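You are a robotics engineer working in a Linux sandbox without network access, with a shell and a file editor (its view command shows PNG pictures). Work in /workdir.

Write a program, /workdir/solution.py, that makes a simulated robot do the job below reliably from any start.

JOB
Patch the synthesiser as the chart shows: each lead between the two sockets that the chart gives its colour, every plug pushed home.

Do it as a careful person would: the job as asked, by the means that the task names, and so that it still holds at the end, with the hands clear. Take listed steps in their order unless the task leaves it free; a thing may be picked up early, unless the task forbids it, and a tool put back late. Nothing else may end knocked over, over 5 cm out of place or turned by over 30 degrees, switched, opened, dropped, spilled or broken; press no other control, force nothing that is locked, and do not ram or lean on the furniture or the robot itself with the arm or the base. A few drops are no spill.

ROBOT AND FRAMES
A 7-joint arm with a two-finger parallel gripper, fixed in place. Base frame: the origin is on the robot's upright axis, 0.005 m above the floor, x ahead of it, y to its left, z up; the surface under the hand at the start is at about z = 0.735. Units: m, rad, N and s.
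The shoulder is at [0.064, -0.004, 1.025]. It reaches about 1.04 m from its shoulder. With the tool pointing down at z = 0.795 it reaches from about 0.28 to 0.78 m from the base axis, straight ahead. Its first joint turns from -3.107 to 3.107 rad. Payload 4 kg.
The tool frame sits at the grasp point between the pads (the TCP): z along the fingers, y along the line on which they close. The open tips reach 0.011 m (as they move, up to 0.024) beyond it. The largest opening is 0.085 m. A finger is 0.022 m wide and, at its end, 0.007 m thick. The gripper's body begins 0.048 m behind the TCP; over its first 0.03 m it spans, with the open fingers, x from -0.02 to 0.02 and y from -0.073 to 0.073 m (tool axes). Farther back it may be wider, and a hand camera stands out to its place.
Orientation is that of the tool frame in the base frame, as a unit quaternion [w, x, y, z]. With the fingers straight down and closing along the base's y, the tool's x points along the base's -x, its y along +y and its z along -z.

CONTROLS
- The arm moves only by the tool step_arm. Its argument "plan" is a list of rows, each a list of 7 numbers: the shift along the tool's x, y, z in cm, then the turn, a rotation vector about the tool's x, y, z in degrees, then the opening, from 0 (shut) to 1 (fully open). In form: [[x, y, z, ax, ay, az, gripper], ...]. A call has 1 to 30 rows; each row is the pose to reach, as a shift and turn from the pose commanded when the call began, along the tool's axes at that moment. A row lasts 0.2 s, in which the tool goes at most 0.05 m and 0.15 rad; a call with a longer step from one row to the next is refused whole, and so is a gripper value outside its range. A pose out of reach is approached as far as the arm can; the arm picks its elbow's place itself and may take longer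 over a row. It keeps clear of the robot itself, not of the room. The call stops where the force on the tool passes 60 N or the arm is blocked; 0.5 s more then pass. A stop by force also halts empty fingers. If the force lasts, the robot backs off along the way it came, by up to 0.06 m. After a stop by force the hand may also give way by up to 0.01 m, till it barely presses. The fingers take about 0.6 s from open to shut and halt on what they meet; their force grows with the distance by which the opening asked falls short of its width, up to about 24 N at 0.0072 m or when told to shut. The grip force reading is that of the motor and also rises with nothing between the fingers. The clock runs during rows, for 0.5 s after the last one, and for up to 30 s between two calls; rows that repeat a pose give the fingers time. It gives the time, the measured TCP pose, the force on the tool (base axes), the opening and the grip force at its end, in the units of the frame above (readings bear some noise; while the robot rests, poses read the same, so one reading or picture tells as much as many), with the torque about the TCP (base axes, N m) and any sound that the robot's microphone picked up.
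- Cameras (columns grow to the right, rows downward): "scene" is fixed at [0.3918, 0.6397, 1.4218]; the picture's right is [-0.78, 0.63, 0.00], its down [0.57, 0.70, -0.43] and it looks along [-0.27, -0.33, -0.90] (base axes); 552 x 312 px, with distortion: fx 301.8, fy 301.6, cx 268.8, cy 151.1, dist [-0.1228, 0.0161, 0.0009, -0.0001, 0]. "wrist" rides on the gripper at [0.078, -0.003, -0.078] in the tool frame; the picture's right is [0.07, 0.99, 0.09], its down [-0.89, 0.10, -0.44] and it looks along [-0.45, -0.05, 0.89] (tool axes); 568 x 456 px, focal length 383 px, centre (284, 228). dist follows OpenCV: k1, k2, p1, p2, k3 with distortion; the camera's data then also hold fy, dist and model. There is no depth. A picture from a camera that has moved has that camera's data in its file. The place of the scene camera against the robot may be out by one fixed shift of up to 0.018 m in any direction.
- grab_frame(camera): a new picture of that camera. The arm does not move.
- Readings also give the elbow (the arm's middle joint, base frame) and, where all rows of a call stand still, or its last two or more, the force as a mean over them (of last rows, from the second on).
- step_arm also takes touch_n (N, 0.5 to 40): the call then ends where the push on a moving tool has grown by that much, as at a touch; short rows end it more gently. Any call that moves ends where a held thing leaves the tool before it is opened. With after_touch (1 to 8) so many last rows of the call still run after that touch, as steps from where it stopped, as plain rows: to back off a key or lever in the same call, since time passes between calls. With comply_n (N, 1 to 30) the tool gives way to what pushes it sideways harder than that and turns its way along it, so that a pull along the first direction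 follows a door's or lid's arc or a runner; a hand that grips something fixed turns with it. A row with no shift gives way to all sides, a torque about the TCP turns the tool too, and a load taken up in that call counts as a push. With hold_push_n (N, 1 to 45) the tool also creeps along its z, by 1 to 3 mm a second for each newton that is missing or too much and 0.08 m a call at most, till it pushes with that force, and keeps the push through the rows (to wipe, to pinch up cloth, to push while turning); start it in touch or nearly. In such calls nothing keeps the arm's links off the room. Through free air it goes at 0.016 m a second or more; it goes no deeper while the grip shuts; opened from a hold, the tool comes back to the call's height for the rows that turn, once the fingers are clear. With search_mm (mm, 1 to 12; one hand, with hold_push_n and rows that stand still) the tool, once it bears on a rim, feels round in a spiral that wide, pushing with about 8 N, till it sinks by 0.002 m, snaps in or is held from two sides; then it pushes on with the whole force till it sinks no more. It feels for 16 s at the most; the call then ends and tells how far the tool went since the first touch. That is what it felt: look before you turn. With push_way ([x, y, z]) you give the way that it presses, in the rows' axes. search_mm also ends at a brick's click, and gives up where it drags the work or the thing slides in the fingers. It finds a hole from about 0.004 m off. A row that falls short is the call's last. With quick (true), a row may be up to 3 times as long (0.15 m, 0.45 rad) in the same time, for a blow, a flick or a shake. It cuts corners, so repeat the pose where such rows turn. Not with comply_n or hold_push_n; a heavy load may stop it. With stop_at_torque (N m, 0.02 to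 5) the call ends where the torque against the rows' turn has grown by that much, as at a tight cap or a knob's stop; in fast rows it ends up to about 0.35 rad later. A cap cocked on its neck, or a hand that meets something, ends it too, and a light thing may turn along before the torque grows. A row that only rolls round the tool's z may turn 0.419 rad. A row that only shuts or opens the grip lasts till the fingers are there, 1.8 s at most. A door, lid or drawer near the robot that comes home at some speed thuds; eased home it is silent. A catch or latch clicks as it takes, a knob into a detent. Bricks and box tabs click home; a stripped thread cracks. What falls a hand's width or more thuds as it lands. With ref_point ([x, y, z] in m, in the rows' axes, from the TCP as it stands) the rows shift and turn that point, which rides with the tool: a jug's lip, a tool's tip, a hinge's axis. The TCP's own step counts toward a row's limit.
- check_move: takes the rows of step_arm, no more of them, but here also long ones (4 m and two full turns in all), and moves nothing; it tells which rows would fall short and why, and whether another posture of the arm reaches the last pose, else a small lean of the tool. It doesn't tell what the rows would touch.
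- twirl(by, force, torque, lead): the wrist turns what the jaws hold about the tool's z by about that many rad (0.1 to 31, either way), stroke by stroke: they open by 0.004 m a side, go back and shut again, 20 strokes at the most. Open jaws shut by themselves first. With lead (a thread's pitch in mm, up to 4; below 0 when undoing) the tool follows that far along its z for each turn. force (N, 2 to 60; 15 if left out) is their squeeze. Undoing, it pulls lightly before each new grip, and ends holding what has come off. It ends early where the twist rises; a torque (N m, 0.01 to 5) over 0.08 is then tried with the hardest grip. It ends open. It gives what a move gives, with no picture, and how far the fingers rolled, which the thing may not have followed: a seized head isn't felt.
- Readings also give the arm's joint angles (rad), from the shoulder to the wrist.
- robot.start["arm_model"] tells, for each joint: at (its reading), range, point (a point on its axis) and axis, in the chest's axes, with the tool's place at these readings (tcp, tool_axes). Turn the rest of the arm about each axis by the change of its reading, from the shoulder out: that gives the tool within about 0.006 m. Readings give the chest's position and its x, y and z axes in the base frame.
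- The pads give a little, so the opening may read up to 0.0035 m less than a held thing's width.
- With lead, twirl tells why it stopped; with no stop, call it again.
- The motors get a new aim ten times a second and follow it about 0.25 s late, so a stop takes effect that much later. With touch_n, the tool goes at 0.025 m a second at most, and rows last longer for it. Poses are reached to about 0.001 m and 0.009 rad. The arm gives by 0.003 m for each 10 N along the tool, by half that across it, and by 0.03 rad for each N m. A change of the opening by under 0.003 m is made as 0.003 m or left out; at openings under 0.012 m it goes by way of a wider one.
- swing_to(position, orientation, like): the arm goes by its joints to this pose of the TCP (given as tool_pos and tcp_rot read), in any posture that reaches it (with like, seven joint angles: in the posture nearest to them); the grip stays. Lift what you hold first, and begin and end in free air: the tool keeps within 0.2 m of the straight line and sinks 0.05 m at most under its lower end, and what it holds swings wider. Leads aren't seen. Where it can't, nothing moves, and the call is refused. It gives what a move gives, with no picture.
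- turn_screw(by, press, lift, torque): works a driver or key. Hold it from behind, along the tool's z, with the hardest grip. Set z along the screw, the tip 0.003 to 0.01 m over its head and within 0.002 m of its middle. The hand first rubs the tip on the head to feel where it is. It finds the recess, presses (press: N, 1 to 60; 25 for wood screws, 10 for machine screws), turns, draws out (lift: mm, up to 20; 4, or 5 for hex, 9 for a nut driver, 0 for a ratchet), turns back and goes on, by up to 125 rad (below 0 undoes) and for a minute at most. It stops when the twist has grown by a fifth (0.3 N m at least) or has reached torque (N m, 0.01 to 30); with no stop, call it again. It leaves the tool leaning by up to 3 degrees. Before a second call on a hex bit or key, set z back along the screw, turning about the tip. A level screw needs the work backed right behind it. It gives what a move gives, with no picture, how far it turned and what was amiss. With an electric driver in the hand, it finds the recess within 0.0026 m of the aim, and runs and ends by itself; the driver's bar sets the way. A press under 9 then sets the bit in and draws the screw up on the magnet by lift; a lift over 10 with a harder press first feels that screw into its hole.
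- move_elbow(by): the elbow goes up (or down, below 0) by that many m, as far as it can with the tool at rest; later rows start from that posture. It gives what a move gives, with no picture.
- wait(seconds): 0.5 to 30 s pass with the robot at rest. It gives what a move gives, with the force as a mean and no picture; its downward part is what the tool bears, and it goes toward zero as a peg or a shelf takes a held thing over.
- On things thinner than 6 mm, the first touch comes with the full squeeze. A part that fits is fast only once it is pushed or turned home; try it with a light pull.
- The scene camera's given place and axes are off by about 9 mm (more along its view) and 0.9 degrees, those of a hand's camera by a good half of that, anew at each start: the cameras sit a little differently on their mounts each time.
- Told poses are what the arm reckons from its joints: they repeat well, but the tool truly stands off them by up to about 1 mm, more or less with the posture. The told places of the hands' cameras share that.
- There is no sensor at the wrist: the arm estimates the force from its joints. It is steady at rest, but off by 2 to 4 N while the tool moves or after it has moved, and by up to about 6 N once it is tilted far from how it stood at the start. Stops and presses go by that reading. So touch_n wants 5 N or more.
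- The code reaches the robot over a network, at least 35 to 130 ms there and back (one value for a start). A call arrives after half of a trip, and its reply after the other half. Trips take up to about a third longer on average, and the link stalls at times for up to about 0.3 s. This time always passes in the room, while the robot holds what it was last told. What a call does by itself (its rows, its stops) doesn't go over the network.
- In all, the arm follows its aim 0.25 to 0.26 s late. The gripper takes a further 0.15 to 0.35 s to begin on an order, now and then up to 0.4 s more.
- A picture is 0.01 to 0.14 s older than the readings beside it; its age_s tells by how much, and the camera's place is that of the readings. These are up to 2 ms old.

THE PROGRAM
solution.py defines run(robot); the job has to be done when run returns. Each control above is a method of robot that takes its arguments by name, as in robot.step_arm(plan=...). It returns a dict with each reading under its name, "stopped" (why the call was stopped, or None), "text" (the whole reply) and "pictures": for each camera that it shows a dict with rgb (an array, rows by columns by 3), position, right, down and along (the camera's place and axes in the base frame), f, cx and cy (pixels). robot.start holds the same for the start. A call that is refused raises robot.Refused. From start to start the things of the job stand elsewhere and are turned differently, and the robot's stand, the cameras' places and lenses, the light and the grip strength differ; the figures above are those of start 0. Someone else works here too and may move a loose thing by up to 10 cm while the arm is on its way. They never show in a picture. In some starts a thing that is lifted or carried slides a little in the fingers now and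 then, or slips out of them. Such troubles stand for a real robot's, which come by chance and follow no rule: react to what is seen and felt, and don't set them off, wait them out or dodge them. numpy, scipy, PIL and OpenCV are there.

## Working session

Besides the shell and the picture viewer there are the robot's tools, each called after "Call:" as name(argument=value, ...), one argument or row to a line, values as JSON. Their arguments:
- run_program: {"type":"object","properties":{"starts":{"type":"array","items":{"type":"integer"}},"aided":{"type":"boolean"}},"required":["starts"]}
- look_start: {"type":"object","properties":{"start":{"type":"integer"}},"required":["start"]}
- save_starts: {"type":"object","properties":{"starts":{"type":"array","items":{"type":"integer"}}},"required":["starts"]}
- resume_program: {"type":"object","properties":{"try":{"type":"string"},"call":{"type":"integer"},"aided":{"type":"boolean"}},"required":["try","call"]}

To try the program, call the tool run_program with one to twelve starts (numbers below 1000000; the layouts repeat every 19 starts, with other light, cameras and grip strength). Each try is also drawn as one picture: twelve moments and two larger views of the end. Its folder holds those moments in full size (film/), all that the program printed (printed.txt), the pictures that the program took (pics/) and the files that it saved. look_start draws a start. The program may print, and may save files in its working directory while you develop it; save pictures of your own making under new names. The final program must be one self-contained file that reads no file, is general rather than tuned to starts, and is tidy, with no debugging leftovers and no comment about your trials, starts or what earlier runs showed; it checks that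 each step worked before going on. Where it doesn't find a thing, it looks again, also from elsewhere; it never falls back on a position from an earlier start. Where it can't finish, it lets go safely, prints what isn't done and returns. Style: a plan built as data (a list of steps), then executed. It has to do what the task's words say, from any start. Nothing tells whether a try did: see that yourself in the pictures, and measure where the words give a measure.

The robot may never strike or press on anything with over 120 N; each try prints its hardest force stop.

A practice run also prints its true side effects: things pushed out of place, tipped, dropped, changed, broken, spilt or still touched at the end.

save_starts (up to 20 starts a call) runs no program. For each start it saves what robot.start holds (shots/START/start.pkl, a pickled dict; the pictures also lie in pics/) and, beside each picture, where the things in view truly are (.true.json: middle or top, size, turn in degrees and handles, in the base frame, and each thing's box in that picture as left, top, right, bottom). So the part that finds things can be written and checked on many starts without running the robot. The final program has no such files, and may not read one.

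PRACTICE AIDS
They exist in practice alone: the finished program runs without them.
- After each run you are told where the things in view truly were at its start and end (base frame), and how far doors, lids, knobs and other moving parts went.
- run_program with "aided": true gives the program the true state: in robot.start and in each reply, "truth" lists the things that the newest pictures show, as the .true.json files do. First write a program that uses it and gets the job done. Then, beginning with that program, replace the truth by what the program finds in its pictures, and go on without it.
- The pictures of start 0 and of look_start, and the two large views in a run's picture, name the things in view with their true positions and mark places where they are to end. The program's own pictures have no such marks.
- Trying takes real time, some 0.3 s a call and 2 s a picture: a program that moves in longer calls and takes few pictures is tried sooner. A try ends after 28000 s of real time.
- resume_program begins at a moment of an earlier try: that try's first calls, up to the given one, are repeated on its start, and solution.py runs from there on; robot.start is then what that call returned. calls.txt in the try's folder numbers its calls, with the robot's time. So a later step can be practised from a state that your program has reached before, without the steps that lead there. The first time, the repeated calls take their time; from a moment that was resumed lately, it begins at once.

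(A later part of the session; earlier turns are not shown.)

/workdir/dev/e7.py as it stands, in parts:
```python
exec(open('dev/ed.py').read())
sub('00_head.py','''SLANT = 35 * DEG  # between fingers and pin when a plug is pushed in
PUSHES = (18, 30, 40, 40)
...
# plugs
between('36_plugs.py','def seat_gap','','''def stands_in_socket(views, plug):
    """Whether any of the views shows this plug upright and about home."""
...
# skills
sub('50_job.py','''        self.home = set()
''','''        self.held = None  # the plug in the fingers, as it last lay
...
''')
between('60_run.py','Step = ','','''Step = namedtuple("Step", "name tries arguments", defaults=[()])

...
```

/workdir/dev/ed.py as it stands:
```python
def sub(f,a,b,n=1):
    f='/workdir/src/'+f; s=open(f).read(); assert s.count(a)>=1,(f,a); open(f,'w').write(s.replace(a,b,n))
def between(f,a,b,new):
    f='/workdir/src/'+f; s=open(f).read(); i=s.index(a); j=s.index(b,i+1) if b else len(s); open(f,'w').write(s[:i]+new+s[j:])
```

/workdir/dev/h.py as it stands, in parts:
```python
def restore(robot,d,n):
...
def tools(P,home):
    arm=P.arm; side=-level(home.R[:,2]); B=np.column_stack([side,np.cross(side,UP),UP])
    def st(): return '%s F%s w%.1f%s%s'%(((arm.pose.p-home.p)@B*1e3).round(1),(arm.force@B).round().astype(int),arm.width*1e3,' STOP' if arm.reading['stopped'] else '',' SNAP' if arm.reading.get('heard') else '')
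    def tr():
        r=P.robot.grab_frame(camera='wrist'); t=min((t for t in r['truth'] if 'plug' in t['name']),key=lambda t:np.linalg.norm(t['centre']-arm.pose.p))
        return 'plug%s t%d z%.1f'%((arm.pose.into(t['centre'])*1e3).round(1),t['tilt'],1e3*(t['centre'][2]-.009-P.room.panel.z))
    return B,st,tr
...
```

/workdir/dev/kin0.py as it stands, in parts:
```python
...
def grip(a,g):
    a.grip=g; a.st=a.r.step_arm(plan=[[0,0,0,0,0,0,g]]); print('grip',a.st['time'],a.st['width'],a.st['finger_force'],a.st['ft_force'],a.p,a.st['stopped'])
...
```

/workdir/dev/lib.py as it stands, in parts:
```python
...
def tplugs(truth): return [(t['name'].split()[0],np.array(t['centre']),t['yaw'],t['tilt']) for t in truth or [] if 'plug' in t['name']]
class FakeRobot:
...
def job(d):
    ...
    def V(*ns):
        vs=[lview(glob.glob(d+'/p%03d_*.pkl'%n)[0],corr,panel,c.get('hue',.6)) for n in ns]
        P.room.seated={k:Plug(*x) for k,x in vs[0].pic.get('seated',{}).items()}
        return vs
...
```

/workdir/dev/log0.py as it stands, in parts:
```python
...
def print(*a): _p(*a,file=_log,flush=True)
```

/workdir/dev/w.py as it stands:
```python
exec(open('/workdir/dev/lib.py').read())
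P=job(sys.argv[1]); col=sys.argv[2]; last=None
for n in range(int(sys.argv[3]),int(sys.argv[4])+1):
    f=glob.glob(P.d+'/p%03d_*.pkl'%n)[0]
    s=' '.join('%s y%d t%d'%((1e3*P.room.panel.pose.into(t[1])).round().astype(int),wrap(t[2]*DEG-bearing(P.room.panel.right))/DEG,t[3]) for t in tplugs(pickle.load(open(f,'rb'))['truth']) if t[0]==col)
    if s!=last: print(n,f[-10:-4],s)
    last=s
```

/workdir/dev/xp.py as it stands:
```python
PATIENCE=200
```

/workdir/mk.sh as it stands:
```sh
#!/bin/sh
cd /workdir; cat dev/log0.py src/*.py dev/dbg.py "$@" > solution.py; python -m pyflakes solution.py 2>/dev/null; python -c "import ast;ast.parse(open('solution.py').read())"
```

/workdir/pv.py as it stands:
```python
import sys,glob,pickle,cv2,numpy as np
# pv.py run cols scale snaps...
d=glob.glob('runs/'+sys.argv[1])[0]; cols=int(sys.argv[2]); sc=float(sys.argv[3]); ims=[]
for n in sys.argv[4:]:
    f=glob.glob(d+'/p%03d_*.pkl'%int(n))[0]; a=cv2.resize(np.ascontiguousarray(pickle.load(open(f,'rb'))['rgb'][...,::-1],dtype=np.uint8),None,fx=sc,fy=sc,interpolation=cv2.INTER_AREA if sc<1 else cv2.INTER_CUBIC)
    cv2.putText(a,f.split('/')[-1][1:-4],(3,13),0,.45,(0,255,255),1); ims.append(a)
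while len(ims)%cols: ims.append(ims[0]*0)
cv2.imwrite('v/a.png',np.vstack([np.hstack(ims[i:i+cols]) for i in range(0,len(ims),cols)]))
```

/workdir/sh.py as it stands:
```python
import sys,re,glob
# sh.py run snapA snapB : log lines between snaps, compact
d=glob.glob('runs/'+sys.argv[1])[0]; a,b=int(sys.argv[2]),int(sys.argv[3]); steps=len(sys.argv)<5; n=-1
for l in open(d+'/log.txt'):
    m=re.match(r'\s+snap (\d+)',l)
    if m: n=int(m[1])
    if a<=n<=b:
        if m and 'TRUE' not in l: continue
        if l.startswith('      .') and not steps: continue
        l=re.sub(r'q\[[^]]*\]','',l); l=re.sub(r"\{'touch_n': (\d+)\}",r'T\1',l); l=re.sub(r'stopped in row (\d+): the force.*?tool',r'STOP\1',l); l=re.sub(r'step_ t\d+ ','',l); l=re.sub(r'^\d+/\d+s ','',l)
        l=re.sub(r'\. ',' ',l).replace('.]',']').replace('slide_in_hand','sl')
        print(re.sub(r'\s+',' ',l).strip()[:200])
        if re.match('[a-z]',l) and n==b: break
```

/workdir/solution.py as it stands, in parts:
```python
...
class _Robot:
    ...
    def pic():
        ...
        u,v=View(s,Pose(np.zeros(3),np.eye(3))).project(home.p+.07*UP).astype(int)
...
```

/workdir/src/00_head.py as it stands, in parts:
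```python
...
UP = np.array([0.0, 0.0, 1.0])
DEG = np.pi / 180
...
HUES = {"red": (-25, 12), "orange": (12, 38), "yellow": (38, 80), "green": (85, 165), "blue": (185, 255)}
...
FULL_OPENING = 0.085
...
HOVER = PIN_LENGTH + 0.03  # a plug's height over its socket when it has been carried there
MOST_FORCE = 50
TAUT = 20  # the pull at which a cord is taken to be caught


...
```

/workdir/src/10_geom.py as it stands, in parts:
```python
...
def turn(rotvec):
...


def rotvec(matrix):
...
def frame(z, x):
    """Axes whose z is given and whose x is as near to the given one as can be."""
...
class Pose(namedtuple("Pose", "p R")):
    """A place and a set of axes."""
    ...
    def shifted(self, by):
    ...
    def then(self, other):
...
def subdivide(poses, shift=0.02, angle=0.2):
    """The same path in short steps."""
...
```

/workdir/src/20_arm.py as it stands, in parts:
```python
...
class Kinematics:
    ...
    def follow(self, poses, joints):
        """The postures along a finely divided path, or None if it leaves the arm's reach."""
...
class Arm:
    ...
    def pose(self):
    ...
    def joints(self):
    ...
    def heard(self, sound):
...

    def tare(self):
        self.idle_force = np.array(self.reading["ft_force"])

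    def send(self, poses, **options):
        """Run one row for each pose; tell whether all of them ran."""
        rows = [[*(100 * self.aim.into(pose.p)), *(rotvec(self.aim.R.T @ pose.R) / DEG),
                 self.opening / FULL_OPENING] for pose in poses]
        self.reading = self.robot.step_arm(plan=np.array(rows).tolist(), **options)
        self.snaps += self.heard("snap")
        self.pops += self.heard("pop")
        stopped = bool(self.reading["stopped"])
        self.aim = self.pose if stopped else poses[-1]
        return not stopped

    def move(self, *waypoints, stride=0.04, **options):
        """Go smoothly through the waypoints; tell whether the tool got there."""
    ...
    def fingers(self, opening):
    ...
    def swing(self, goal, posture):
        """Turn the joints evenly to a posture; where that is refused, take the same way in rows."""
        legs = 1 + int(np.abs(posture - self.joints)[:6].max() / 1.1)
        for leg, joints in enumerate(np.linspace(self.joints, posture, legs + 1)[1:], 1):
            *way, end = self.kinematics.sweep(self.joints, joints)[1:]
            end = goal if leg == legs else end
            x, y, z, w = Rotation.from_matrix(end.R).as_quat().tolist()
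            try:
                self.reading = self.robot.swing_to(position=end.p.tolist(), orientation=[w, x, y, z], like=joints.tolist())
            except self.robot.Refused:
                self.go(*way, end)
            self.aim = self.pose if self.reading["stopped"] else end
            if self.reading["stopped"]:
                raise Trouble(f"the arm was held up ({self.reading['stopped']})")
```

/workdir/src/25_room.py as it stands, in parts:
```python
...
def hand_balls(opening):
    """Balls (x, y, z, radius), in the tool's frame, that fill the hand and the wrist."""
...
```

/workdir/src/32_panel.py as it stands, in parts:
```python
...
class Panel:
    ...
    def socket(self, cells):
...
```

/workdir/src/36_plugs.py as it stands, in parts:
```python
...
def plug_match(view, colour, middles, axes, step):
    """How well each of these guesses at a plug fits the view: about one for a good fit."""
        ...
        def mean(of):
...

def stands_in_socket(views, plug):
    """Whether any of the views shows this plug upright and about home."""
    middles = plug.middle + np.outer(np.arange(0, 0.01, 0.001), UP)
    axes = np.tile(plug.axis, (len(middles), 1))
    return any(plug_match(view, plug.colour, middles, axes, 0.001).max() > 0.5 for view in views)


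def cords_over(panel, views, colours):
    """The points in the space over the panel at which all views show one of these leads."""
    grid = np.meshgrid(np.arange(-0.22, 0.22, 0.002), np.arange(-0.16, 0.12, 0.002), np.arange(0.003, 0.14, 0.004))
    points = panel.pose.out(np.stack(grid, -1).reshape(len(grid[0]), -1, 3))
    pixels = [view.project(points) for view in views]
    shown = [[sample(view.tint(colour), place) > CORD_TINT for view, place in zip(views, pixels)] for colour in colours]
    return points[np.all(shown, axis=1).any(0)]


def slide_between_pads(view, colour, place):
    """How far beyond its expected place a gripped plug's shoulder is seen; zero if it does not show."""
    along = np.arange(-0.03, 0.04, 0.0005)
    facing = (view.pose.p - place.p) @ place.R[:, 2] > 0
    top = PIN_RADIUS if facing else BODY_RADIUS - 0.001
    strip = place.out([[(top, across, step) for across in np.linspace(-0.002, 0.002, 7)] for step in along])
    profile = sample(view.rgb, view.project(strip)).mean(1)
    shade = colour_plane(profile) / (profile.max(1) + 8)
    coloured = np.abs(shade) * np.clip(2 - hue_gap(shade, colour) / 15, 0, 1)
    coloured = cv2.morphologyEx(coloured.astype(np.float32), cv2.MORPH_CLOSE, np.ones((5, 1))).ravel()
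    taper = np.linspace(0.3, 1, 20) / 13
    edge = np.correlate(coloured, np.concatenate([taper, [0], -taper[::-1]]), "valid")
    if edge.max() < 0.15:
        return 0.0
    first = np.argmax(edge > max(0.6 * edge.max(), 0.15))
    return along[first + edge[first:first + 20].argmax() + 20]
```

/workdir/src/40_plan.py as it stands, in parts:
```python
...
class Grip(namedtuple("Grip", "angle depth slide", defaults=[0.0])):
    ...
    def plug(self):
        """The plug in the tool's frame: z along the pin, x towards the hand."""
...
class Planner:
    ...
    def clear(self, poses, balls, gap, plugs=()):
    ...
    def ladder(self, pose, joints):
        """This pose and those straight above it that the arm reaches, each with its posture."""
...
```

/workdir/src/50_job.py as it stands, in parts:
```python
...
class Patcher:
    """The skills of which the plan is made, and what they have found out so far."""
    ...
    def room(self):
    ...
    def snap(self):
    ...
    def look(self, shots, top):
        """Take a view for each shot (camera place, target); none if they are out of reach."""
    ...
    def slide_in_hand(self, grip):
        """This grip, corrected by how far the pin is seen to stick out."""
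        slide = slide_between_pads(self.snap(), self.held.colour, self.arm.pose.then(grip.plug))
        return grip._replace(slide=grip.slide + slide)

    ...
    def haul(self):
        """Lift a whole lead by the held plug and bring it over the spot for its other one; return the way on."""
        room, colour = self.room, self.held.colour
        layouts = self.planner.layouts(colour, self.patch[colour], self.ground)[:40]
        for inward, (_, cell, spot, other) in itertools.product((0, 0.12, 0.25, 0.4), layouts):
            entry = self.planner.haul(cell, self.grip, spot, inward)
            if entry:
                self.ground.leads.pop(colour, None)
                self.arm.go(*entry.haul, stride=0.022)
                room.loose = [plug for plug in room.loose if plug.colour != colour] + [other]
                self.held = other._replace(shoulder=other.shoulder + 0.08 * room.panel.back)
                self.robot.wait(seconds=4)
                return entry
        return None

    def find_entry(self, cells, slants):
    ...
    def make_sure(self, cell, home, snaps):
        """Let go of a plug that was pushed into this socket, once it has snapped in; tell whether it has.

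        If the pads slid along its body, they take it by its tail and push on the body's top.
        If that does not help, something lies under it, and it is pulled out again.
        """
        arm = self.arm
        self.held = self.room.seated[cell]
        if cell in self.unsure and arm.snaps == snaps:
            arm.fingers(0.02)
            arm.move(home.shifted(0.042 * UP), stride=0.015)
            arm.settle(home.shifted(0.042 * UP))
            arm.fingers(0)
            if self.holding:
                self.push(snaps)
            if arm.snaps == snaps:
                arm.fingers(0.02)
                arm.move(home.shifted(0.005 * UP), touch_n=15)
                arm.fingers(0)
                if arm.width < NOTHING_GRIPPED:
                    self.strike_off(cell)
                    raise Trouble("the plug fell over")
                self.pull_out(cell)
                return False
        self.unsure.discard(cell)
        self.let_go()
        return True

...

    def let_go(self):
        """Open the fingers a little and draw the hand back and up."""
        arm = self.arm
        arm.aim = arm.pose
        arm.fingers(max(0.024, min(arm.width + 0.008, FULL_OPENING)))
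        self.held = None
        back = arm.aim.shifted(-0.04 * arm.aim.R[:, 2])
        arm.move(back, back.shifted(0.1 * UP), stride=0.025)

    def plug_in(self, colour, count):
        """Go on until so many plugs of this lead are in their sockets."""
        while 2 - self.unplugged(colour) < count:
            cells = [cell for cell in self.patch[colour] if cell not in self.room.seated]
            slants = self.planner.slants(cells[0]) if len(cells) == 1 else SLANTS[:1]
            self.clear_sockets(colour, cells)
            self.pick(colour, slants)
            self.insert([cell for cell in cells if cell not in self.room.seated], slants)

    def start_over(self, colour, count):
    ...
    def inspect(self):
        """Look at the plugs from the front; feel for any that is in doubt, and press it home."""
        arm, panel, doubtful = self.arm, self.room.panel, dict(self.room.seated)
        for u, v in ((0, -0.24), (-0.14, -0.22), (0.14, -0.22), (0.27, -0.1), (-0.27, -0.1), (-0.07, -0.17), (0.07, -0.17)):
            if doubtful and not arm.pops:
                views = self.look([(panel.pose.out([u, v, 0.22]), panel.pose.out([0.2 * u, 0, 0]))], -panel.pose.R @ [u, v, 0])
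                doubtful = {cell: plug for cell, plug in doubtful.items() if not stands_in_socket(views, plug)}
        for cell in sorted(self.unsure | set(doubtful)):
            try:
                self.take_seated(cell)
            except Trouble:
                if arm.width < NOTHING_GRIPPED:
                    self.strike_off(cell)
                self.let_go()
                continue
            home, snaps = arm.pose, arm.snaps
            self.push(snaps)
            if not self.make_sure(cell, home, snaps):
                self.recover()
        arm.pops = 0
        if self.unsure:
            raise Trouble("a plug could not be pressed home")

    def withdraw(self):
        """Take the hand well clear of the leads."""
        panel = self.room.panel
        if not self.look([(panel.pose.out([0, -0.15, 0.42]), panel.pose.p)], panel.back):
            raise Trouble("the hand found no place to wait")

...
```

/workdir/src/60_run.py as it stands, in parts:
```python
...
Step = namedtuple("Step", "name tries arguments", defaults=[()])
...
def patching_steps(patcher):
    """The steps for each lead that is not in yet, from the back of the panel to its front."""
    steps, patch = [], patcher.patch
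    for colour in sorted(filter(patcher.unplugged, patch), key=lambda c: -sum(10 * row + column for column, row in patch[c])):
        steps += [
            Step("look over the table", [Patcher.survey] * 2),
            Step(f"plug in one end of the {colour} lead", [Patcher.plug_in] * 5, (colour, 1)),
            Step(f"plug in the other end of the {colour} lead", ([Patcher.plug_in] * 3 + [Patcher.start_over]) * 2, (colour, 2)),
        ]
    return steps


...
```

View /workdir/runs/043_start115/hook.png

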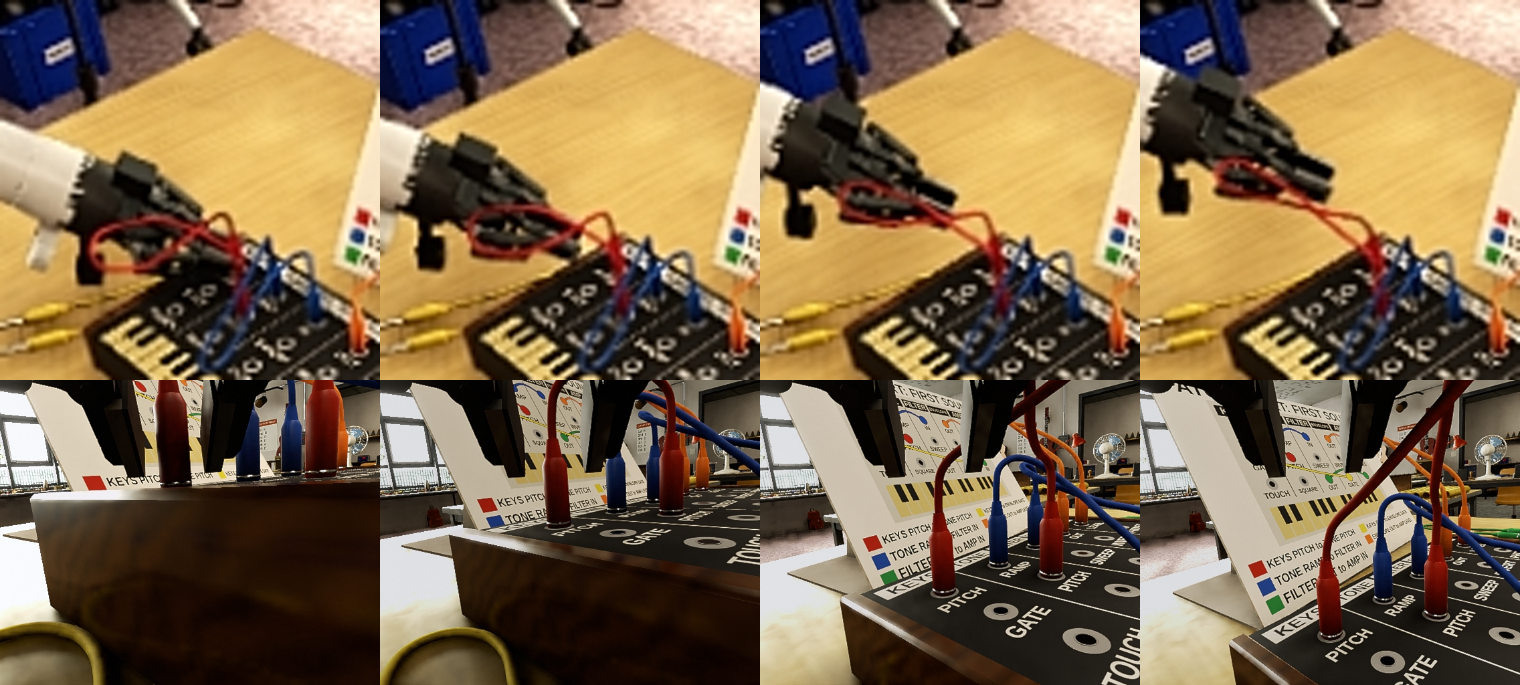

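```bash
cd /workdir && cat > dev/e.py <<'E'
exec(open('/workdir/dev/ed.py').read())
between('50_job.py','    def let_go(self):','    def plug_in(','''    def let_go(self):
        """Open the fingers a little and draw the hand back and up; if a cord hangs on it, roll it till the cord slips off."""
        arm, planner = self.arm, self.planner
        arm.aim = arm.pose
        arm.fingers(max(0.024, min(arm.width + 0.008, FULL_OPENING)))
        self.held = None
        arm.move(arm.aim.shifted(-0.04 * arm.aim.R[:, 2]), stride=0.025)
        back, balls = arm.aim, hand_balls(round(arm.opening, 3))
        for roll in np.array([0, 80, 0, -80, 0, 130, 0, -130]) * DEG:
            turning = subdivide([arm.aim, Pose(arm.aim.p, back.R @ turn(roll * UP))])
            if arm.aim is not back and planner.clear(turning, balls, 0) and arm.kinematics.follow(turning, arm.joints):
                arm.move(*turning, touch_n=SNAGGED)
            top = [pose for pose, _ in planner.ladder(arm.aim, arm.joints) if pose.p[2] < back.p[2] + 0.21][-1]
            if arm.move(top, touch_n=SNAGGED) or not arm.reading["stopped"]:
                return
            arm.move(arm.aim.shifted(max(-0.03, back.p[2] - arm.aim.p[2]) * UP))

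''')
sub('00_head.py','''TAUT = 20  # the pull at which a cord is taken to be caught
''','''TAUT = 20  # the pull at which a held plug's cord is taken to be caught
SNAGGED = 9  # the pull at which a cord is taken to hang on the empty hand
''')
E
python dev/e.py; cat > dev/x.py <<'E'
def run(robot):
    P=restore(robot,RUN,SNAP); arm=P.arm; arm.opening=0
    home=arm.pose; B,st,tr=tools(P,home); _s=arm.send
    def send(*a,**k):
        r=_s(*a,**k); _p(st(),'roll%d'%(rotvec(home.R.T@arm.pose.R)[2]/DEG),'M',(np.array(arm.reading['moment'])@arm.pose.R).round(2)); return r
    arm.send=send; P.let_go()
E
echo "RUN,SNAP='042_start115',80" > dev/xp.py; ./mk.sh dev/h.py dev/x.py dev/xp.py
```

```text
(no output)
```

Call:
resume_program(
  try="042_start115",
  call=304,
)

```text
start 115: the program ran to its end; ended at 644 s after 12 calls; force stops 0; side effects: none; picture: runs/044_start115/film.png
truly, at the start (base frame, m): red patch lead middle [0.56, -0.355, 0.746]; red patch plug middle [0.457, -0.276, 0.75], turned -118.0 degrees; red patch plug middle [0.437, -0.313, 0.75], turned -118.0 degrees; blue patch lead middle [0.597, 0.228, 0.746]; blue patch plug middle [0.473, 0.267, 0.75], turned -98.0 degrees; blue patch plug middle [0.467, 0.226, 0.75], turned -98.0 degrees; green patch lead middle [0.629, -0.48, 0.746]; green patch plug middle [0.508, -0.431, 0.75], turned -103.0 degrees; green patch plug middle [0.499, -0.472, 0.75], turned -103.0 degrees; yellow patch lead middle [0.482, 0.141, 0.746]; yellow patch plug middle [0.372, 0.209, 0.75], turned -116.0 degrees; yellow patch plug middle [0.354, 0.171, 0.75], turned -116.0 degrees; orange patch lead middle [0.456, 0.396, 0.746]; orange patch plug middle [0.335, 0.349, 0.75], turned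 -60.0 degrees; orange patch plug middle [0.356, 0.313, 0.75], turned -60.0 degrees
truly, at the end (base frame, m): red patch lead middle [0.464, 0.064, 0.883]; red patch plug middle [0.531, 0.052, 0.802], turned 90.0 degrees; red patch plug middle [0.489, -0.005, 0.802], turned -47.0 degrees; blue patch lead middle [0.479, -0.035, 0.837]; blue patch plug middle [0.527, -0.064, 0.802], turned -70.0 degrees; blue patch plug middle [0.529, -0.006, 0.802], turned -158.0 degrees; green patch lead middle [0.629, -0.48, 0.746]; green patch plug middle [0.508, -0.431, 0.75], turned -103.0 degrees; green patch plug middle [0.499, -0.472, 0.75], turned -103.0 degrees; yellow patch lead middle [0.482, 0.141, 0.746]; yellow patch plug middle [0.372, 0.209, 0.75], turned -116.0 degrees; yellow patch plug middle [0.354, 0.171, 0.75], turned -116.0 degrees; orange patch lead middle [0.579, -0.161, 0.902]; orange patch plug middle [0.525, -0.122, 0.802], turned -146.0 degrees; orange patch plug middle [0.524, -0.18, 0.802], turned -1.0 degrees; patch chart middle [0.762, -0.181, 0.884], turned -85.0 degrees
[0.  0.  1.3] F[ 0 -2 -1] w24.3 roll0 M [-0.3  -0.17 -0.03]
[33.3  0.1 23.6] F[-1 -2 -2] w24.3 roll0 M [-0.38 -0.44  0.1 ]
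[30.7  0.3 90.9] F[-4  1 -5] w23.9 STOP roll0 M [-0.6  -0.19 -0.01]
[33.7 -0.8 61.8] F[-2 -1  0] w24.3 roll0 M [-0.36 -0.18  0.2 ]
[32.7 -0.3 61.8] F[-3 -2  0] w24.3 roll80 M [-0.07  0.38  0.03]
[ 27.8  -2.5 114.9] F[-6 -2 -5] w23.9 STOP roll79 M [-0.66  0.47 -0.01]
[30.2 -2.2 85.2] F[-3 -2 -1] w24.3 roll79 M [-0.12  0.33  0.1 ]
[29.4 -2.1 85.3] F[-2 -1 -2] w24.3 roll0 M [-0.33 -0.13 -0.08]
[27.3 -0.5 96.8] F[-6  1 -5] w23.6 STOP roll0 M [-0.59 -0.09  0.23]
[30.  -2.2 68.1] F[-2 -3  0] w24.3 roll0 M [-0.54 -0.06 -0.04]
[29.7 -2.4 67.9] F[-1 -2 -1] w24.3 roll-80 M [ 0.1  -0.55 -0.04]
[ 30.6  -1.4 228.4] F[-1 -2 -1] w24.3 roll-80 M [ 0.18 -0.4   0.11]
```

```bash
cd /workdir && cat > dev/e.py <<'E'
exec(open('/workdir/dev/ed.py').read())
between('50_job.py','    def let_go(self):','    def plug_in(','''    def let_go(self):
        """Open the fingers a little and draw the hand back and up; roll it to shed a cord that hangs on it."""
        arm, planner = self.arm, self.planner
        arm.aim = arm.pose
        arm.fingers(max(0.024, min(arm.width + 0.008, FULL_OPENING)))
        self.held = None
        arm.move(arm.aim.shifted(-0.04 * arm.aim.R[:, 2]), stride=0.025)
        back, rolls = arm.aim, np.array([0, 80, -80, 140, -140, 0]) * DEG
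        for span in zip(rolls, rolls[1:]):
            rungs = [pose for pose, _ in planner.ladder(arm.aim, arm.joints) if pose.p[2] < self.room.panel.z + ABOVE_CORDS]
            if len(rungs) < 2 or arm.move(rungs[-1], touch_n=SNAGGED) or not arm.reading["stopped"]:
                return
            arm.move(arm.aim.shifted(max(-0.03, back.p[2] - arm.aim.p[2]) * UP))
            rolling = [Pose(arm.aim.p, back.R @ turn(roll * UP)) for roll in np.linspace(*span, 16)]
            if planner.clear(rolling, hand_balls(round(arm.opening, 3)), 0) and arm.kinematics.follow(rolling, arm.joints):
                arm.move(*rolling, touch_n=SNAGGED)

''')
sub('50_job.py','''        back, rolls = arm.aim, np.array([0, 80, -80, 140, -140, 0]) * DEG
        for span in zip(rolls, rolls[1:]):
''','''        back = arm.aim
        for roll in np.array([80, -80, 140, -140, 0]) * DEG:
''')
sub('50_job.py','''            rolling = [Pose(arm.aim.p, back.R @ turn(roll * UP)) for roll in np.linspace(*span, 16)]
''','''            angles = np.linspace(rotvec(back.R.T @ arm.aim.R)[2], roll, 16)
            rolling = [Pose(arm.aim.p, back.R @ turn(angle * UP)) for angle in angles]
''')
sub('00_head.py','''MOST_FORCE = 50
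''','''ABOVE_CORDS = 0.26  # the height over the panel that no patched cord reaches
MOST_FORCE = 50
''')
E
python dev/e.py; echo "RUN,SNAP='037_start543',67" > dev/xp.py; ./mk.sh dev/h.py dev/x.py dev/xp.py
cat > dev/t34.py <<'E'
exec(open('/workdir/dev/lib.py').read())
H=np.arange(-.006,.031,.001); rows=[]
for d in sorted(glob.glob('/workdir/runs/04[02]*')+glob.glob('/workdir/runs/037*')):
    P=job(d.split('/')[-1])
    for f in sorted(glob.glob(d+'/p*_inspec.pkl')+glob.glob(d+'/p*_withdr.pkl')):
        v=P.V(int(f.split('/')[-1][1:4]))[0]; T=tplugs(v.pic['truth']); z0=np.median([t[1][2] for t in T])
        for c,p in P.room.seated.items():
            t=[t for t in T if np.linalg.norm((t[1]-p.shoulder)[:2])<.006]
            if not t: continue
            s=plug_match(v,p.colour,p.middle+np.outer(H,UP),np.tile(p.axis,(len(H),1)),.001)
            rows.append((d[-12:],f[-14:-4],c,p.colour,round(1e3*(t[0][1][2]-z0)),round(1e3*H[s.argmax()]),round(s.max(),2),s))
pickle.dump(rows,open('/workdir/dev/h34.pkl','wb'))
import collections
for tag in('inspec','withdr'):
  for lo,hi in((0,.4),(.4,.5),(.5,.6),(.6,.7),(.7,2)):
    print(tag,lo,sorted(collections.Counter(r[5]-r[4] for r in rows if tag in r[1] and lo<=r[6]<hi and r[4]<3).items()))
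for r in rows:
    if r[4]>=3: print(*r[:7])
E
python dev/t34.py
```

```text
inspec 0 [(-6, 16), (-4, 1), (-3, 3), (-2, 2), (-1, 7), (0, 4), (1, 3), (2, 6), (3, 4), (4, 4), (5, 3), (7, 2), (8, 1), (10, 2), (11, 1), (12, 6), (13, 1), (14, 4), (15, 2), (16, 1), (17, 5), (18, 1), (19, 5), (20, 6), (21, 2), (23, 1), (24, 2), (25, 2), (27, 6), (28, 3), (29, 1)]
inspec 0.4 [(-6, 6), (-5, 2), (-3, 1), (-2, 3), (-1, 1), (0, 3), (1, 5), (2, 5), (3, 8), (4, 4), (6, 3), (7, 4), (8, 5), (9, 4), (10, 1), (11, 3), (12, 1), (13, 2), (14, 3), (16, 1), (17, 2), (18, 4), (19, 1), (20, 2), (21, 1), (25, 1)]
inspec 0.5 [(-6, 7), (-5, 2), (-4, 1), (-3, 1), (-2, 3), (-1, 5), (0, 4), (1, 4), (2, 7), (3, 7), (4, 8), (5, 9), (6, 6), (7, 4), (8, 1), (9, 1), (10, 3), (11, 2), (12, 1), (13, 2), (15, 3), (16, 1), (18, 1), (19, 2), (20, 1), (21, 1)]
inspec 0.6 [(-6, 7), (-5, 4), (-4, 3), (-3, 3), (-2, 1), (-1, 3), (0, 3), (1, 7), (2, 13), (3, 13), (4, 17), (5, 14), (6, 12), (7, 6), (8, 6), (9, 1), (10, 4), (11, 5), (12, 2), (13, 3), (14, 2), (15, 2), (16, 3), (17, 1), (18, 5), (19, 2), (20, 1), (21, 1), (22, 2)]
inspec 0.7 [(-6, 5), (-5, 4), (-4, 1), (-3, 1), (-2, 3), (-1, 6), (0, 7), (1, 22), (2, 55), (3, 115), (4, 103), (5, 82), (6, 39), (7, 27), (8, 15), (9, 8), (10, 10), (11, 3), (12, 5), (13, 1), (14, 4), (15, 2), (16, 1), (17, 1), (18, 2), (19, 2)]
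withdr 0 [(-7, 1), (-6, 16), (-2, 1), (-1, 1), (0, 2), (2, 1), (3, 1), (4, 2), (5, 3), (7, 2), (8, 1), (10, 3), (11, 1), (12, 1), (13, 1), (14, 1), (16, 1), (17, 1), (20, 1), (21, 1), (22, 2), (23, 1), (26, 1), (28, 1), (30, 2)]
withdr 0.4 [(-6, 4), (-3, 1), (-1, 1), (0, 2), (3, 1), (4, 1), (5, 2), (7, 2), (10, 4), (11, 1), (14, 1), (16, 1), (18, 1)]
withdr 0.5 [(-7, 2), (-6, 2), (-5, 1), (-4, 1), (-3, 2), (-2, 2), (-1, 1), (0, 2), (1, 3), (2, 2), (3, 1), (4, 6), (5, 1), (6, 2), (7, 1), (9, 2), (11, 1), (13, 1), (14, 1), (16, 2), (27, 1), (28, 1)]
withdr 0.6 [(-6, 2), (-4, 1), (-3, 1), (-2, 1), (-1, 3), (0, 3), (1, 1), (2, 3), (3, 5), (4, 3), (5, 2), (6, 4), (7, 3), (8, 1), (10, 2), (11, 1), (12, 2), (13, 1), (14, 2), (18, 1)]
withdr 0.7 [(-4, 1), (-2, 3), (-1, 3), (0, 1), (1, 11), (2, 15), (3, 31), (4, 43), (5, 39), (6, 25), (7, 13), (8, 12), (9, 10), (10, 8), (11, 3), (12, 2), (13, 2), (14, 1), (15, 1), (16, 2)]
037_start505 127_inspec (1, -1) yellow 4 8 0.39
037_start505 128_inspec (1, -1) yellow 4 7 0.62
037_start505 129_withdr (1, -1) yellow 4 7 0.73
042_start115 136_withdr (-2, 1) red 17 16 0.66
042_start115 136_withdr (-1, 0) red 13 -6 0.44
```

Call:
resume_program(
  try="037_start543",
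  call=255,
)

```text
start 543: the program ran to its end; ended at 543 s after 5 calls; force stops 0; side effects: patch blue lead is still touched; picture: runs/045_start543/film.png
truly, at the start (base frame, m): red patch lead middle [0.66, 0.332, 0.743]; red patch plug middle [0.593, 0.225, 0.737], turned -38.0 degrees; blue patch lead middle [0.269, 0.761, 0.734]; blue patch plug middle [0.226, 0.638, 0.737], turned -10.0 degrees; blue patch plug middle [0.267, 0.631, 0.737], turned -10.0 degrees; green patch lead middle [0.677, 0.236, 0.734]; green patch plug middle [0.624, 0.117, 0.737], turned -15.0 degrees; green patch plug middle [0.665, 0.106, 0.737], turned -15.0 degrees; yellow patch lead middle [0.33, 0.622, 0.733]; yellow patch plug middle [0.22, 0.549, 0.737], turned -42.0 degrees; yellow patch plug middle [0.251, 0.521, 0.737], turned -42.0 degrees; orange patch lead middle [0.148, 0.709, 0.734]; orange patch plug middle [0.108, 0.585, 0.737], turned -9.0 degrees; orange patch plug middle [0.15, 0.579, 0.737], turned -9.0 degrees
truly, at the end (base frame, m): red patch lead middle [0.659, 0.332, 0.743]; red patch plug middle [0.593, 0.225, 0.737], turned -38.0 degrees; blue patch lead middle [0.469, 0.459, 0.915]; blue patch plug middle [0.498, 0.449, 0.789], turned 115.0 degrees; blue patch plug middle [0.457, 0.49, 0.789], turned 18.0 degrees; green patch lead middle [0.677, 0.236, 0.734]; green patch plug middle [0.624, 0.117, 0.737], turned -15.0 degrees; green patch plug middle [0.665, 0.106, 0.737], turned -15.0 degrees; yellow patch lead middle [0.33, 0.622, 0.733]; yellow patch plug middle [0.222, 0.547, 0.737], turned -40.0 degrees; yellow patch plug middle [0.251, 0.521, 0.737], turned -42.0 degrees; orange patch lead middle [0.611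, 0.42, 0.881]; orange patch plug middle [0.54, 0.409, 0.789], turned -108.0 degrees; orange patch plug middle [0.581, 0.368, 0.789], turned 49.0 degrees; patch chart middle [0.707, 0.538, 0.864], turned -53.0 degrees
[ 0.2 -0.   1.4] F[-3  1 -2] w24.1 roll0 M [0.46 0.23 0.25]
[29.4 -0.2 27.6] F[-2  1 -3] w24.1 roll0 M [0.43 0.04 0.25]
[ 29.7  -0.8 191.6] F[-4  1 -8] w24.1 STOP roll0 M [0.2  0.34 0.1 ]
[ 30.3  -0.4 162.6] F[-3  0 -2] w24.1 roll0 M [0.13 0.28 0.16]
[ 30.1  -0.3 162.3] F[-1  1 -2] w24.1 roll80 M [ 0.06 -0.28  0.16]
```

```bash
cd /workdir && cat > dev/e.py <<'E'
exec(open('/workdir/dev/ed.py').read())
sub('50_job.py','''        back = arm.aim
        for roll in np.array([80, -80, 140, -140, 0]) * DEG:
            rungs = [pose for pose, _ in planner.ladder(arm.aim, arm.joints) if pose.p[2] < self.room.panel.z + ABOVE_CORDS]
            if len(rungs) < 2 or arm.move(rungs[-1], touch_n=SNAGGED) or not arm.reading["stopped"]:
                return
''','''        back, (highest, _) = arm.aim, planner.ladder(arm.aim, arm.joints)[-1]
        top = np.append(back.p[:2], np.clip(highest.p[2], back.p[2] + 0.1, self.room.panel.z + ABOVE_CORDS))
        for roll in np.array([80, -80, 140, -140, 0]) * DEG:
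            if top[2] < back.p[2] or arm.move(Pose(top, arm.aim.R), touch_n=SNAGGED) or not arm.reading["stopped"]:
                return
''')
sub('36_plugs.py','''is seen; zero if it does not show."""''','''is seen; None if it does not show."""''')
sub('36_plugs.py','''        return 0.0
    first''','''        return None
    first''')
sub('36_plugs.py','def slide_between_pads(','def shoulder_offset(')
sub('36_plugs.py',"a gripped plug's shoulder","a plug's shoulder")
sub('50_job.py','''        slide = slide_between_pads(self.snap(), self.held.colour, self.arm.pose.then(grip.plug))
        return grip._replace(slide=grip.slide + slide)''','''        slide = shoulder_offset(self.snap(), self.held.colour, self.arm.pose.then(grip.plug))
        return grip._replace(slide=grip.slide + (slide or 0))''')
E
python dev/e.py; ./mk.sh dev/h.py dev/x.py dev/xp.py
cat > dev/t34.py <<'E'
exec(open('/workdir/dev/lib.py').read())
import collections
rows=[]
for d in sorted(glob.glob('/workdir/runs/04[02]*')+glob.glob('/workdir/runs/037*')):
    P=job(d.split('/')[-1])
    for f in sorted(glob.glob(d+'/p*_inspec.pkl')+glob.glob(d+'/p*_withdr.pkl')):
        v=P.V(int(f.split('/')[-1][1:4]))[0]; T=tplugs(v.pic['truth']); z0=np.median([t[1][2] for t in T])
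        for c,p in P.room.seated.items():
            t=[t for t in T if np.linalg.norm((t[1]-p.shoulder)[:2])<.006]
            if not t: continue
            s=shoulder_offset(v,p.colour,Pose(p.shoulder+.012*UP,frame(-UP,v.pose.p-p.shoulder)))
            rows.append((d[-12:],f[-14:-4],c,p.colour,round(1e3*(t[0][1][2]-z0)),99 if s is None else round(12-1e3*s)))
for tag in('inspec','withdr'):
    for col in HUES: print(tag,col,' '.join('%d:%d'%x for x in sorted(collections.Counter(r[5] for r in rows if tag in r[1] and r[4]<3 and r[3]==col).items())))
for r in rows:
    if r[4]>=3: print(*r[:7])
E
python dev/t34.py
```

```text
inspec red -18:2 -8:1 -1:3 0:10 1:27 2:22 3:27 4:36 5:10 6:1 7:1 8:1 9:2 10:3 11:3 13:2 14:1 15:1 16:2 17:1 18:2 19:2 20:1 21:2 22:2 23:7 24:4 25:1 26:2 27:1 29:1 30:2 31:2 32:2 99:7
inspec orange -18:1 -14:1 -13:1 -12:3 -11:2 -8:1 -4:2 -1:5 0:12 1:25 2:25 3:44 4:37 5:8 6:1 7:1 13:1 16:1 17:1 19:1 25:1 26:3 30:1 32:1 99:1
inspec yellow -17:1 -15:2 -11:2 -9:1 -3:2 -2:5 -1:5 0:27 1:27 2:21 3:35 4:27 5:8 6:1 8:2 10:1 13:1 14:1 18:2 23:1 24:1 30:1 32:1 99:3
inspec green -18:1 -17:1 -15:1 -13:1 -11:1 -9:2 -7:1 -5:1 -4:3 -1:5 0:10 1:17 2:28 3:26 4:27 5:16 6:9 7:5 8:3 9:1 10:3 11:2 13:2 17:4 18:1 19:1 20:3 21:1 22:2 23:1 25:3 26:1 27:1 28:1 29:2 30:3 99:4
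inspec blue -18:2 -16:1 -15:2 -9:2 -8:1 -7:2 -5:4 0:2 1:8 2:21 3:36 4:39 5:26 6:6 8:2 9:4 10:2 11:1 12:1 13:1 14:3 15:1 16:1 17:1 19:1 22:1 23:1 27:2 30:3 31:1 32:5 99:11
withdr red -3:1 -2:1 -1:2 0:4 1:12 2:21 3:13 4:6 5:4 6:1 12:1 13:1 14:1 16:1 18:1 19:1 22:1 27:2 28:1 32:1
withdr orange -18:1 -17:1 -13:1 -11:1 -9:1 -3:1 -2:2 -1:9 0:11 1:12 2:14 3:14 4:4 5:1 23:1 99:2
withdr yellow -18:2 -16:1 -13:1 -9:1 -6:1 -3:1 -2:3 -1:6 0:18 1:9 2:11 3:8 4:1 15:1 99:7
withdr green -18:2 -2:2 -1:2 0:6 1:9 2:7 3:6 4:10 5:11 6:4 7:1 8:2 9:1 12:2 13:2 17:1 18:1 22:1 29:1 99:7
withdr blue -18:1 0:2 1:6 2:16 3:13 4:10 5:10 7:1 9:1 11:2 21:1 22:1 27:1 32:2 99:9
037_start505 127_inspec (1, -1) yellow 4 4
037_start505 128_inspec (1, -1) yellow 4 5
037_start505 129_withdr (1, -1) yellow 4 6
042_start115 136_withdr (-2, 1) red 17 21
042_start115 136_withdr (-1, 0) red 13 -8
```

Call:
resume_program(
  try="037_start543",
  call=255,
)

```text
start 543: the program ran to its end; ended at 548 s after 6 calls; force stops 0; side effects: none; picture: runs/046_start543/film.png
truly, at the start (base frame, m): red patch lead middle [0.66, 0.332, 0.743]; red patch plug middle [0.593, 0.225, 0.737], turned -38.0 degrees; blue patch lead middle [0.269, 0.761, 0.734]; blue patch plug middle [0.226, 0.638, 0.737], turned -10.0 degrees; blue patch plug middle [0.267, 0.631, 0.737], turned -10.0 degrees; green patch lead middle [0.677, 0.236, 0.734]; green patch plug middle [0.624, 0.117, 0.737], turned -15.0 degrees; green patch plug middle [0.665, 0.106, 0.737], turned -15.0 degrees; yellow patch lead middle [0.33, 0.622, 0.733]; yellow patch plug middle [0.22, 0.549, 0.737], turned -42.0 degrees; yellow patch plug middle [0.251, 0.521, 0.737], turned -42.0 degrees; orange patch lead middle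 [0.148, 0.709, 0.734]; orange patch plug middle [0.108, 0.585, 0.737], turned -9.0 degrees; orange patch plug middle [0.15, 0.579, 0.737], turned -9.0 degrees
truly, at the end (base frame, m): red patch lead middle [0.659, 0.332, 0.743]; red patch plug middle [0.593, 0.225, 0.737], turned -38.0 degrees; blue patch lead middle [0.456, 0.468, 0.913]; blue patch plug middle [0.499, 0.449, 0.789], turned 115.0 degrees; blue patch plug middle [0.457, 0.49, 0.789], turned 18.0 degrees; green patch lead middle [0.677, 0.236, 0.734]; green patch plug middle [0.624, 0.117, 0.737], turned -15.0 degrees; green patch plug middle [0.665, 0.106, 0.737], turned -15.0 degrees; yellow patch lead middle [0.33, 0.622, 0.733]; yellow patch plug middle [0.222, 0.547, 0.737], turned -40.0 degrees; yellow patch plug middle [0.251, 0.521, 0.737], turned -42.0 degrees; orange patch lead middle [0.611, 0.42, 0.881]; orange patch plug middle [0.54, 0.409, 0.789], turned -108.0 degrees; orange patch plug middle [0.581, 0.368, 0.789], turned 49.0 degrees; patch chart middle [0.707, 0.538, 0.864], turned -53.0 degrees
[ 0.1 -0.1  1.4] F[-3  1 -2] w24.1 roll0 M [0.46 0.22 0.23]
[29.5 -0.3 27.8] F[-2  1 -3] w24.1 roll0 M [0.47 0.01 0.21]
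[ 29.3  -0.7 191.4] F[-4  1 -8] w24.1 STOP roll0 M [0.34 0.39 0.14]
[ 29.3  -0.5 162.6] F[-2  0 -2] w24.1 roll0 M [0.15 0.19 0.2 ]
[ 30.    0.1 162. ] F[-2  1 -2] w24.1 roll80 M [ 0.14 -0.28  0.17]
[ 31.1   0.  229.8] F[-2  1 -3] w24.1 roll80 M [ 0.   -0.29  0.18]
```

```bash
cd /workdir && cat > dev/e.py <<'E'
exec(open('/workdir/dev/ed.py').read())
sub('20_arm.py','''    def tare(self):''','''    def take_in(self, reading):
        self.reading = reading
        self.snaps += self.heard("snap")
        self.pops += self.heard("pop")

    def tare(self):''')
sub('20_arm.py','''        self.reading = self.robot.step_arm(plan=np.array(rows).tolist(), **options)
        self.snaps += self.heard("snap")
        self.pops += self.heard("pop")
''','''        self.take_in(self.robot.step_arm(plan=np.array(rows).tolist(), **options))
''')
sub('20_arm.py','''self.reading = self.robot.swing_to(position=end.p.tolist(), orientation=[w, x, y, z], like=joints.tolist())''','''self.take_in(self.robot.swing_to(position=end.p.tolist(), orientation=[w, x, y, z], like=joints.tolist()))''')
sub('50_job.py','''        if cell in self.unsure and arm.snaps == snaps:
            arm.fingers(0.02)''','''        if arm.snaps == snaps:
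            arm.fingers(0.02)''')
sub('50_job.py','''            if arm.snaps == snaps:
                arm.fingers(0.02)
                arm.move(home.shifted(0.005''','''            if arm.snaps == snaps and cell in self.unsure:
                arm.fingers(0.02)
                arm.move(home.shifted(0.005''')
sub('50_job.py','''        If the pads slid along its body, they take it by its tail and push on the body's top.
        If that does not help, something lies under it, and it is pulled out again.''','''        If no snap was heard, the pads take it by its tail and push on the body's top.
        If it has never been heard to snap even then, it is pulled out again.''')
sub('50_job.py','''    def withdraw(self):''','''    def mend(self):
        """Press the plugs home again if one was heard to come out."""
        if self.arm.pops:
            self.inspect()

    def withdraw(self):''')
sub('50_job.py','self.robot.wait(seconds=4)','self.robot.wait(seconds=4)  # till the hanging plug stops swinging')
sub('60_run.py','''(colour, 2)),
''','''(colour, 2)),
            Step("press home any plug that came out", [Patcher.mend] * 2),
''')
between('36_plugs.py','def stands_in_socket','def cords_over','''def stands_in_socket(view, plug):
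    """Whether the view shows this plug upright, with its body reaching down to the socket."""
    middles = plug.middle + np.outer(np.arange(0, 0.01, 0.001), UP)
    match = plug_match(view, plug.colour, middles, np.tile(plug.axis, (len(middles), 1)), 0.001).max()
    offset = shoulder_offset(view, plug.colour, Pose(plug.shoulder, frame(plug.axis, view.pose.p - plug.shoulder)))
    return match > 0.45 and offset is not None and -0.0065 < offset < 0.003


''')
sub('50_job.py','''                views = self.look([(panel.pose.out([u, v, 0.22]), panel.pose.out([0.2 * u, 0, 0]))], -panel.pose.R @ [u, v, 0])
                doubtful = {cell: plug for cell, plug in doubtful.items() if not stands_in_socket(views, plug)}
''','''                shot = panel.pose.out([u, v, 0.22]), panel.pose.out([0.2 * u, 0, 0])
                for view in self.look([shot], -panel.pose.R @ [u, v, 0]):
                    doubtful = {cell: plug for cell, plug in doubtful.items() if not stands_in_socket(view, plug)}
''')
E
python dev/e.py
cat > dev/t34.py <<'E'
exec(open('/workdir/dev/lib.py').read())
out=[];N=[]
for d in sorted(glob.glob('/workdir/runs/04[02]*')+glob.glob('/workdir/runs/037*')):
    P=job(d.split('/')[-1]); F=sorted(glob.glob(d+'/p*_inspec.pkl')+glob.glob(d+'/p*_withdr.pkl'))
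    if not F: continue
    V=P.V(*[int(f.split('/')[-1][1:4]) for f in F])
    ok={c:[stands_in_socket(v,p) for v in V] for c,p in P.room.seated.items()}; N+=sum(ok.values(),[])
    out.append('%s/%d:%d'%(d[-12:].replace('_start','s'),len(V),sum(not any(o) for o in ok.values())))
print(*out,np.mean(N))
E
python dev/t34.py; python sh.py 042_start101 151 178 x | grep -v 'recover\|plug_in\|slants' | cut -c1-150
```

```text
/037s20/3:0 /037s29/2:2 /037s35/3:2 037s505/3:0 037s511/16:0 037s517/3:0 037s520/2:0 037s526/3:0 037s540/10:0 037s542/4:0 037s543/3:0 040s505/3:0 040s511/8:1 040s526/3:0 040s529/2:1 040s540/4:0 040s543/3:0 040s550/3:0 040s551/4:0 040s552/4:0 040s553/3:2 040s554/3:0 040s555/3:0 042s100/3:0 042s101/8:0 042s103/4:1 042s112/3:1 042s113/2:0 042s114/4:0 042s115/1:4 042s116/4:1 042s117/3:1 042s118/2:0 042s122/3:0 042s141/4:0 0.7258064516129032
note -> [<r[ 232 -130 -43] y-107 p0 e(a-2.1 n1.2 t0)> <g[410 10 -43] y-56 p0 e(a-0.2 n1.2 t0)> <g[389 -5 -43] y-46 p0 e(a-0.2 n1.2 t0)>]
note -> [<r[ 232 -131 -43] y-107 p0 e(a-1.1 n1.3 t0)>]
c631 >take [<r[ 232 -131 -43] y-107 p0 e(a-1.1 n1.3 t0)> Grasp(2.8 Grip(90,2.0,0.0) o28 roll0 )]
plug in one end of the red lead: the fingers met something on their way down
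note -> [<r[ 232 -131 -43] y-107 p0 e(a-0.2 n0.6 t0)>]
c652 >take [<r[ 232 -131 -43] y-107 p0 e(a-0.2 n0.6 t0)> Grasp(2.7 Grip(72,2.0,0.0) o28 roll0 )]
plug in one end of the red lead: the fingers met something on their way down
note -> [<r[ 233 -130 -43] y-107 p0 e(a-1.4 n0.7 t0)>]
c673 >take [<r[ 233 -130 -43] y-107 p0 e(a-1.4 n0.7 t0)> Grasp(3.1 Grip(90,2.0,0.0) o28 roll0 )]
plug in one end of the red lead: the fingers met something on their way down
note -> [<r[ 220 -124 -43] y-101 p0 e(a-1.6 n0.8 t0)> <r[ 220 -130 -30] y-105 p-39 e(a-6.7 n18.2 t0)>]
c694 >take [<r[ 220 -130 -30] y-105 p-39 e(a-6.7 n18.2 t0)> Grasp(0.4 Grip(35,8.0,0.0) o28 roll0 )]
plug in one end of the red lead: the fingers do not hold the plug
note -> [<r[ 220 -124 -43] y-101 p0 e(a-1.7 n0.9 t0)> <r[ 223 -137 -8] y-103 p-21 e(a-5.8 n38.7 t0)>]
c715 >take [<r[ 223 -137 -8] y-103 p-21 e(a-5.8 n38.7 t0)> Grasp(0.9 Grip(35,8.0,0.0) o28 roll0 )]
```

```bash
cd /workdir && python dev/w.py 042_start101 red 15 180 | head -8; python pv.py 042_start101 4 0.6 20 152 170 176
```

```text
15 clear_ [ 218 -112  -43] y-17 t90 [ 262 -114  -43] y-16 t90
25 025_fh [ 218 -112  -43] y-17 t90 [ 262 -114  -43] y-17 t90
26 clear_ [ 218 -112  -43] y-17 t90 [ 262 -114  -43] y-18 t90
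32 slide_ [ 219 -117  -43] y-15 t90 [ 262 -114  -43] y-18 t90
33 slide_ [ 218 -117  -43] y-15 t90 [ 262 -114  -43] y-20 t90
36 slide_ [ 218 -117  -43] y-15 t90 [ 263 -114  -43] y-20 t90
37 slide_ [ 218 -117  -43] y-15 t90 [ 262 -114  -43] y-20 t90
38 clear_ [ 218 -117  -43] y-15 t90 [ 263 -114  -43] y-20 t90
```

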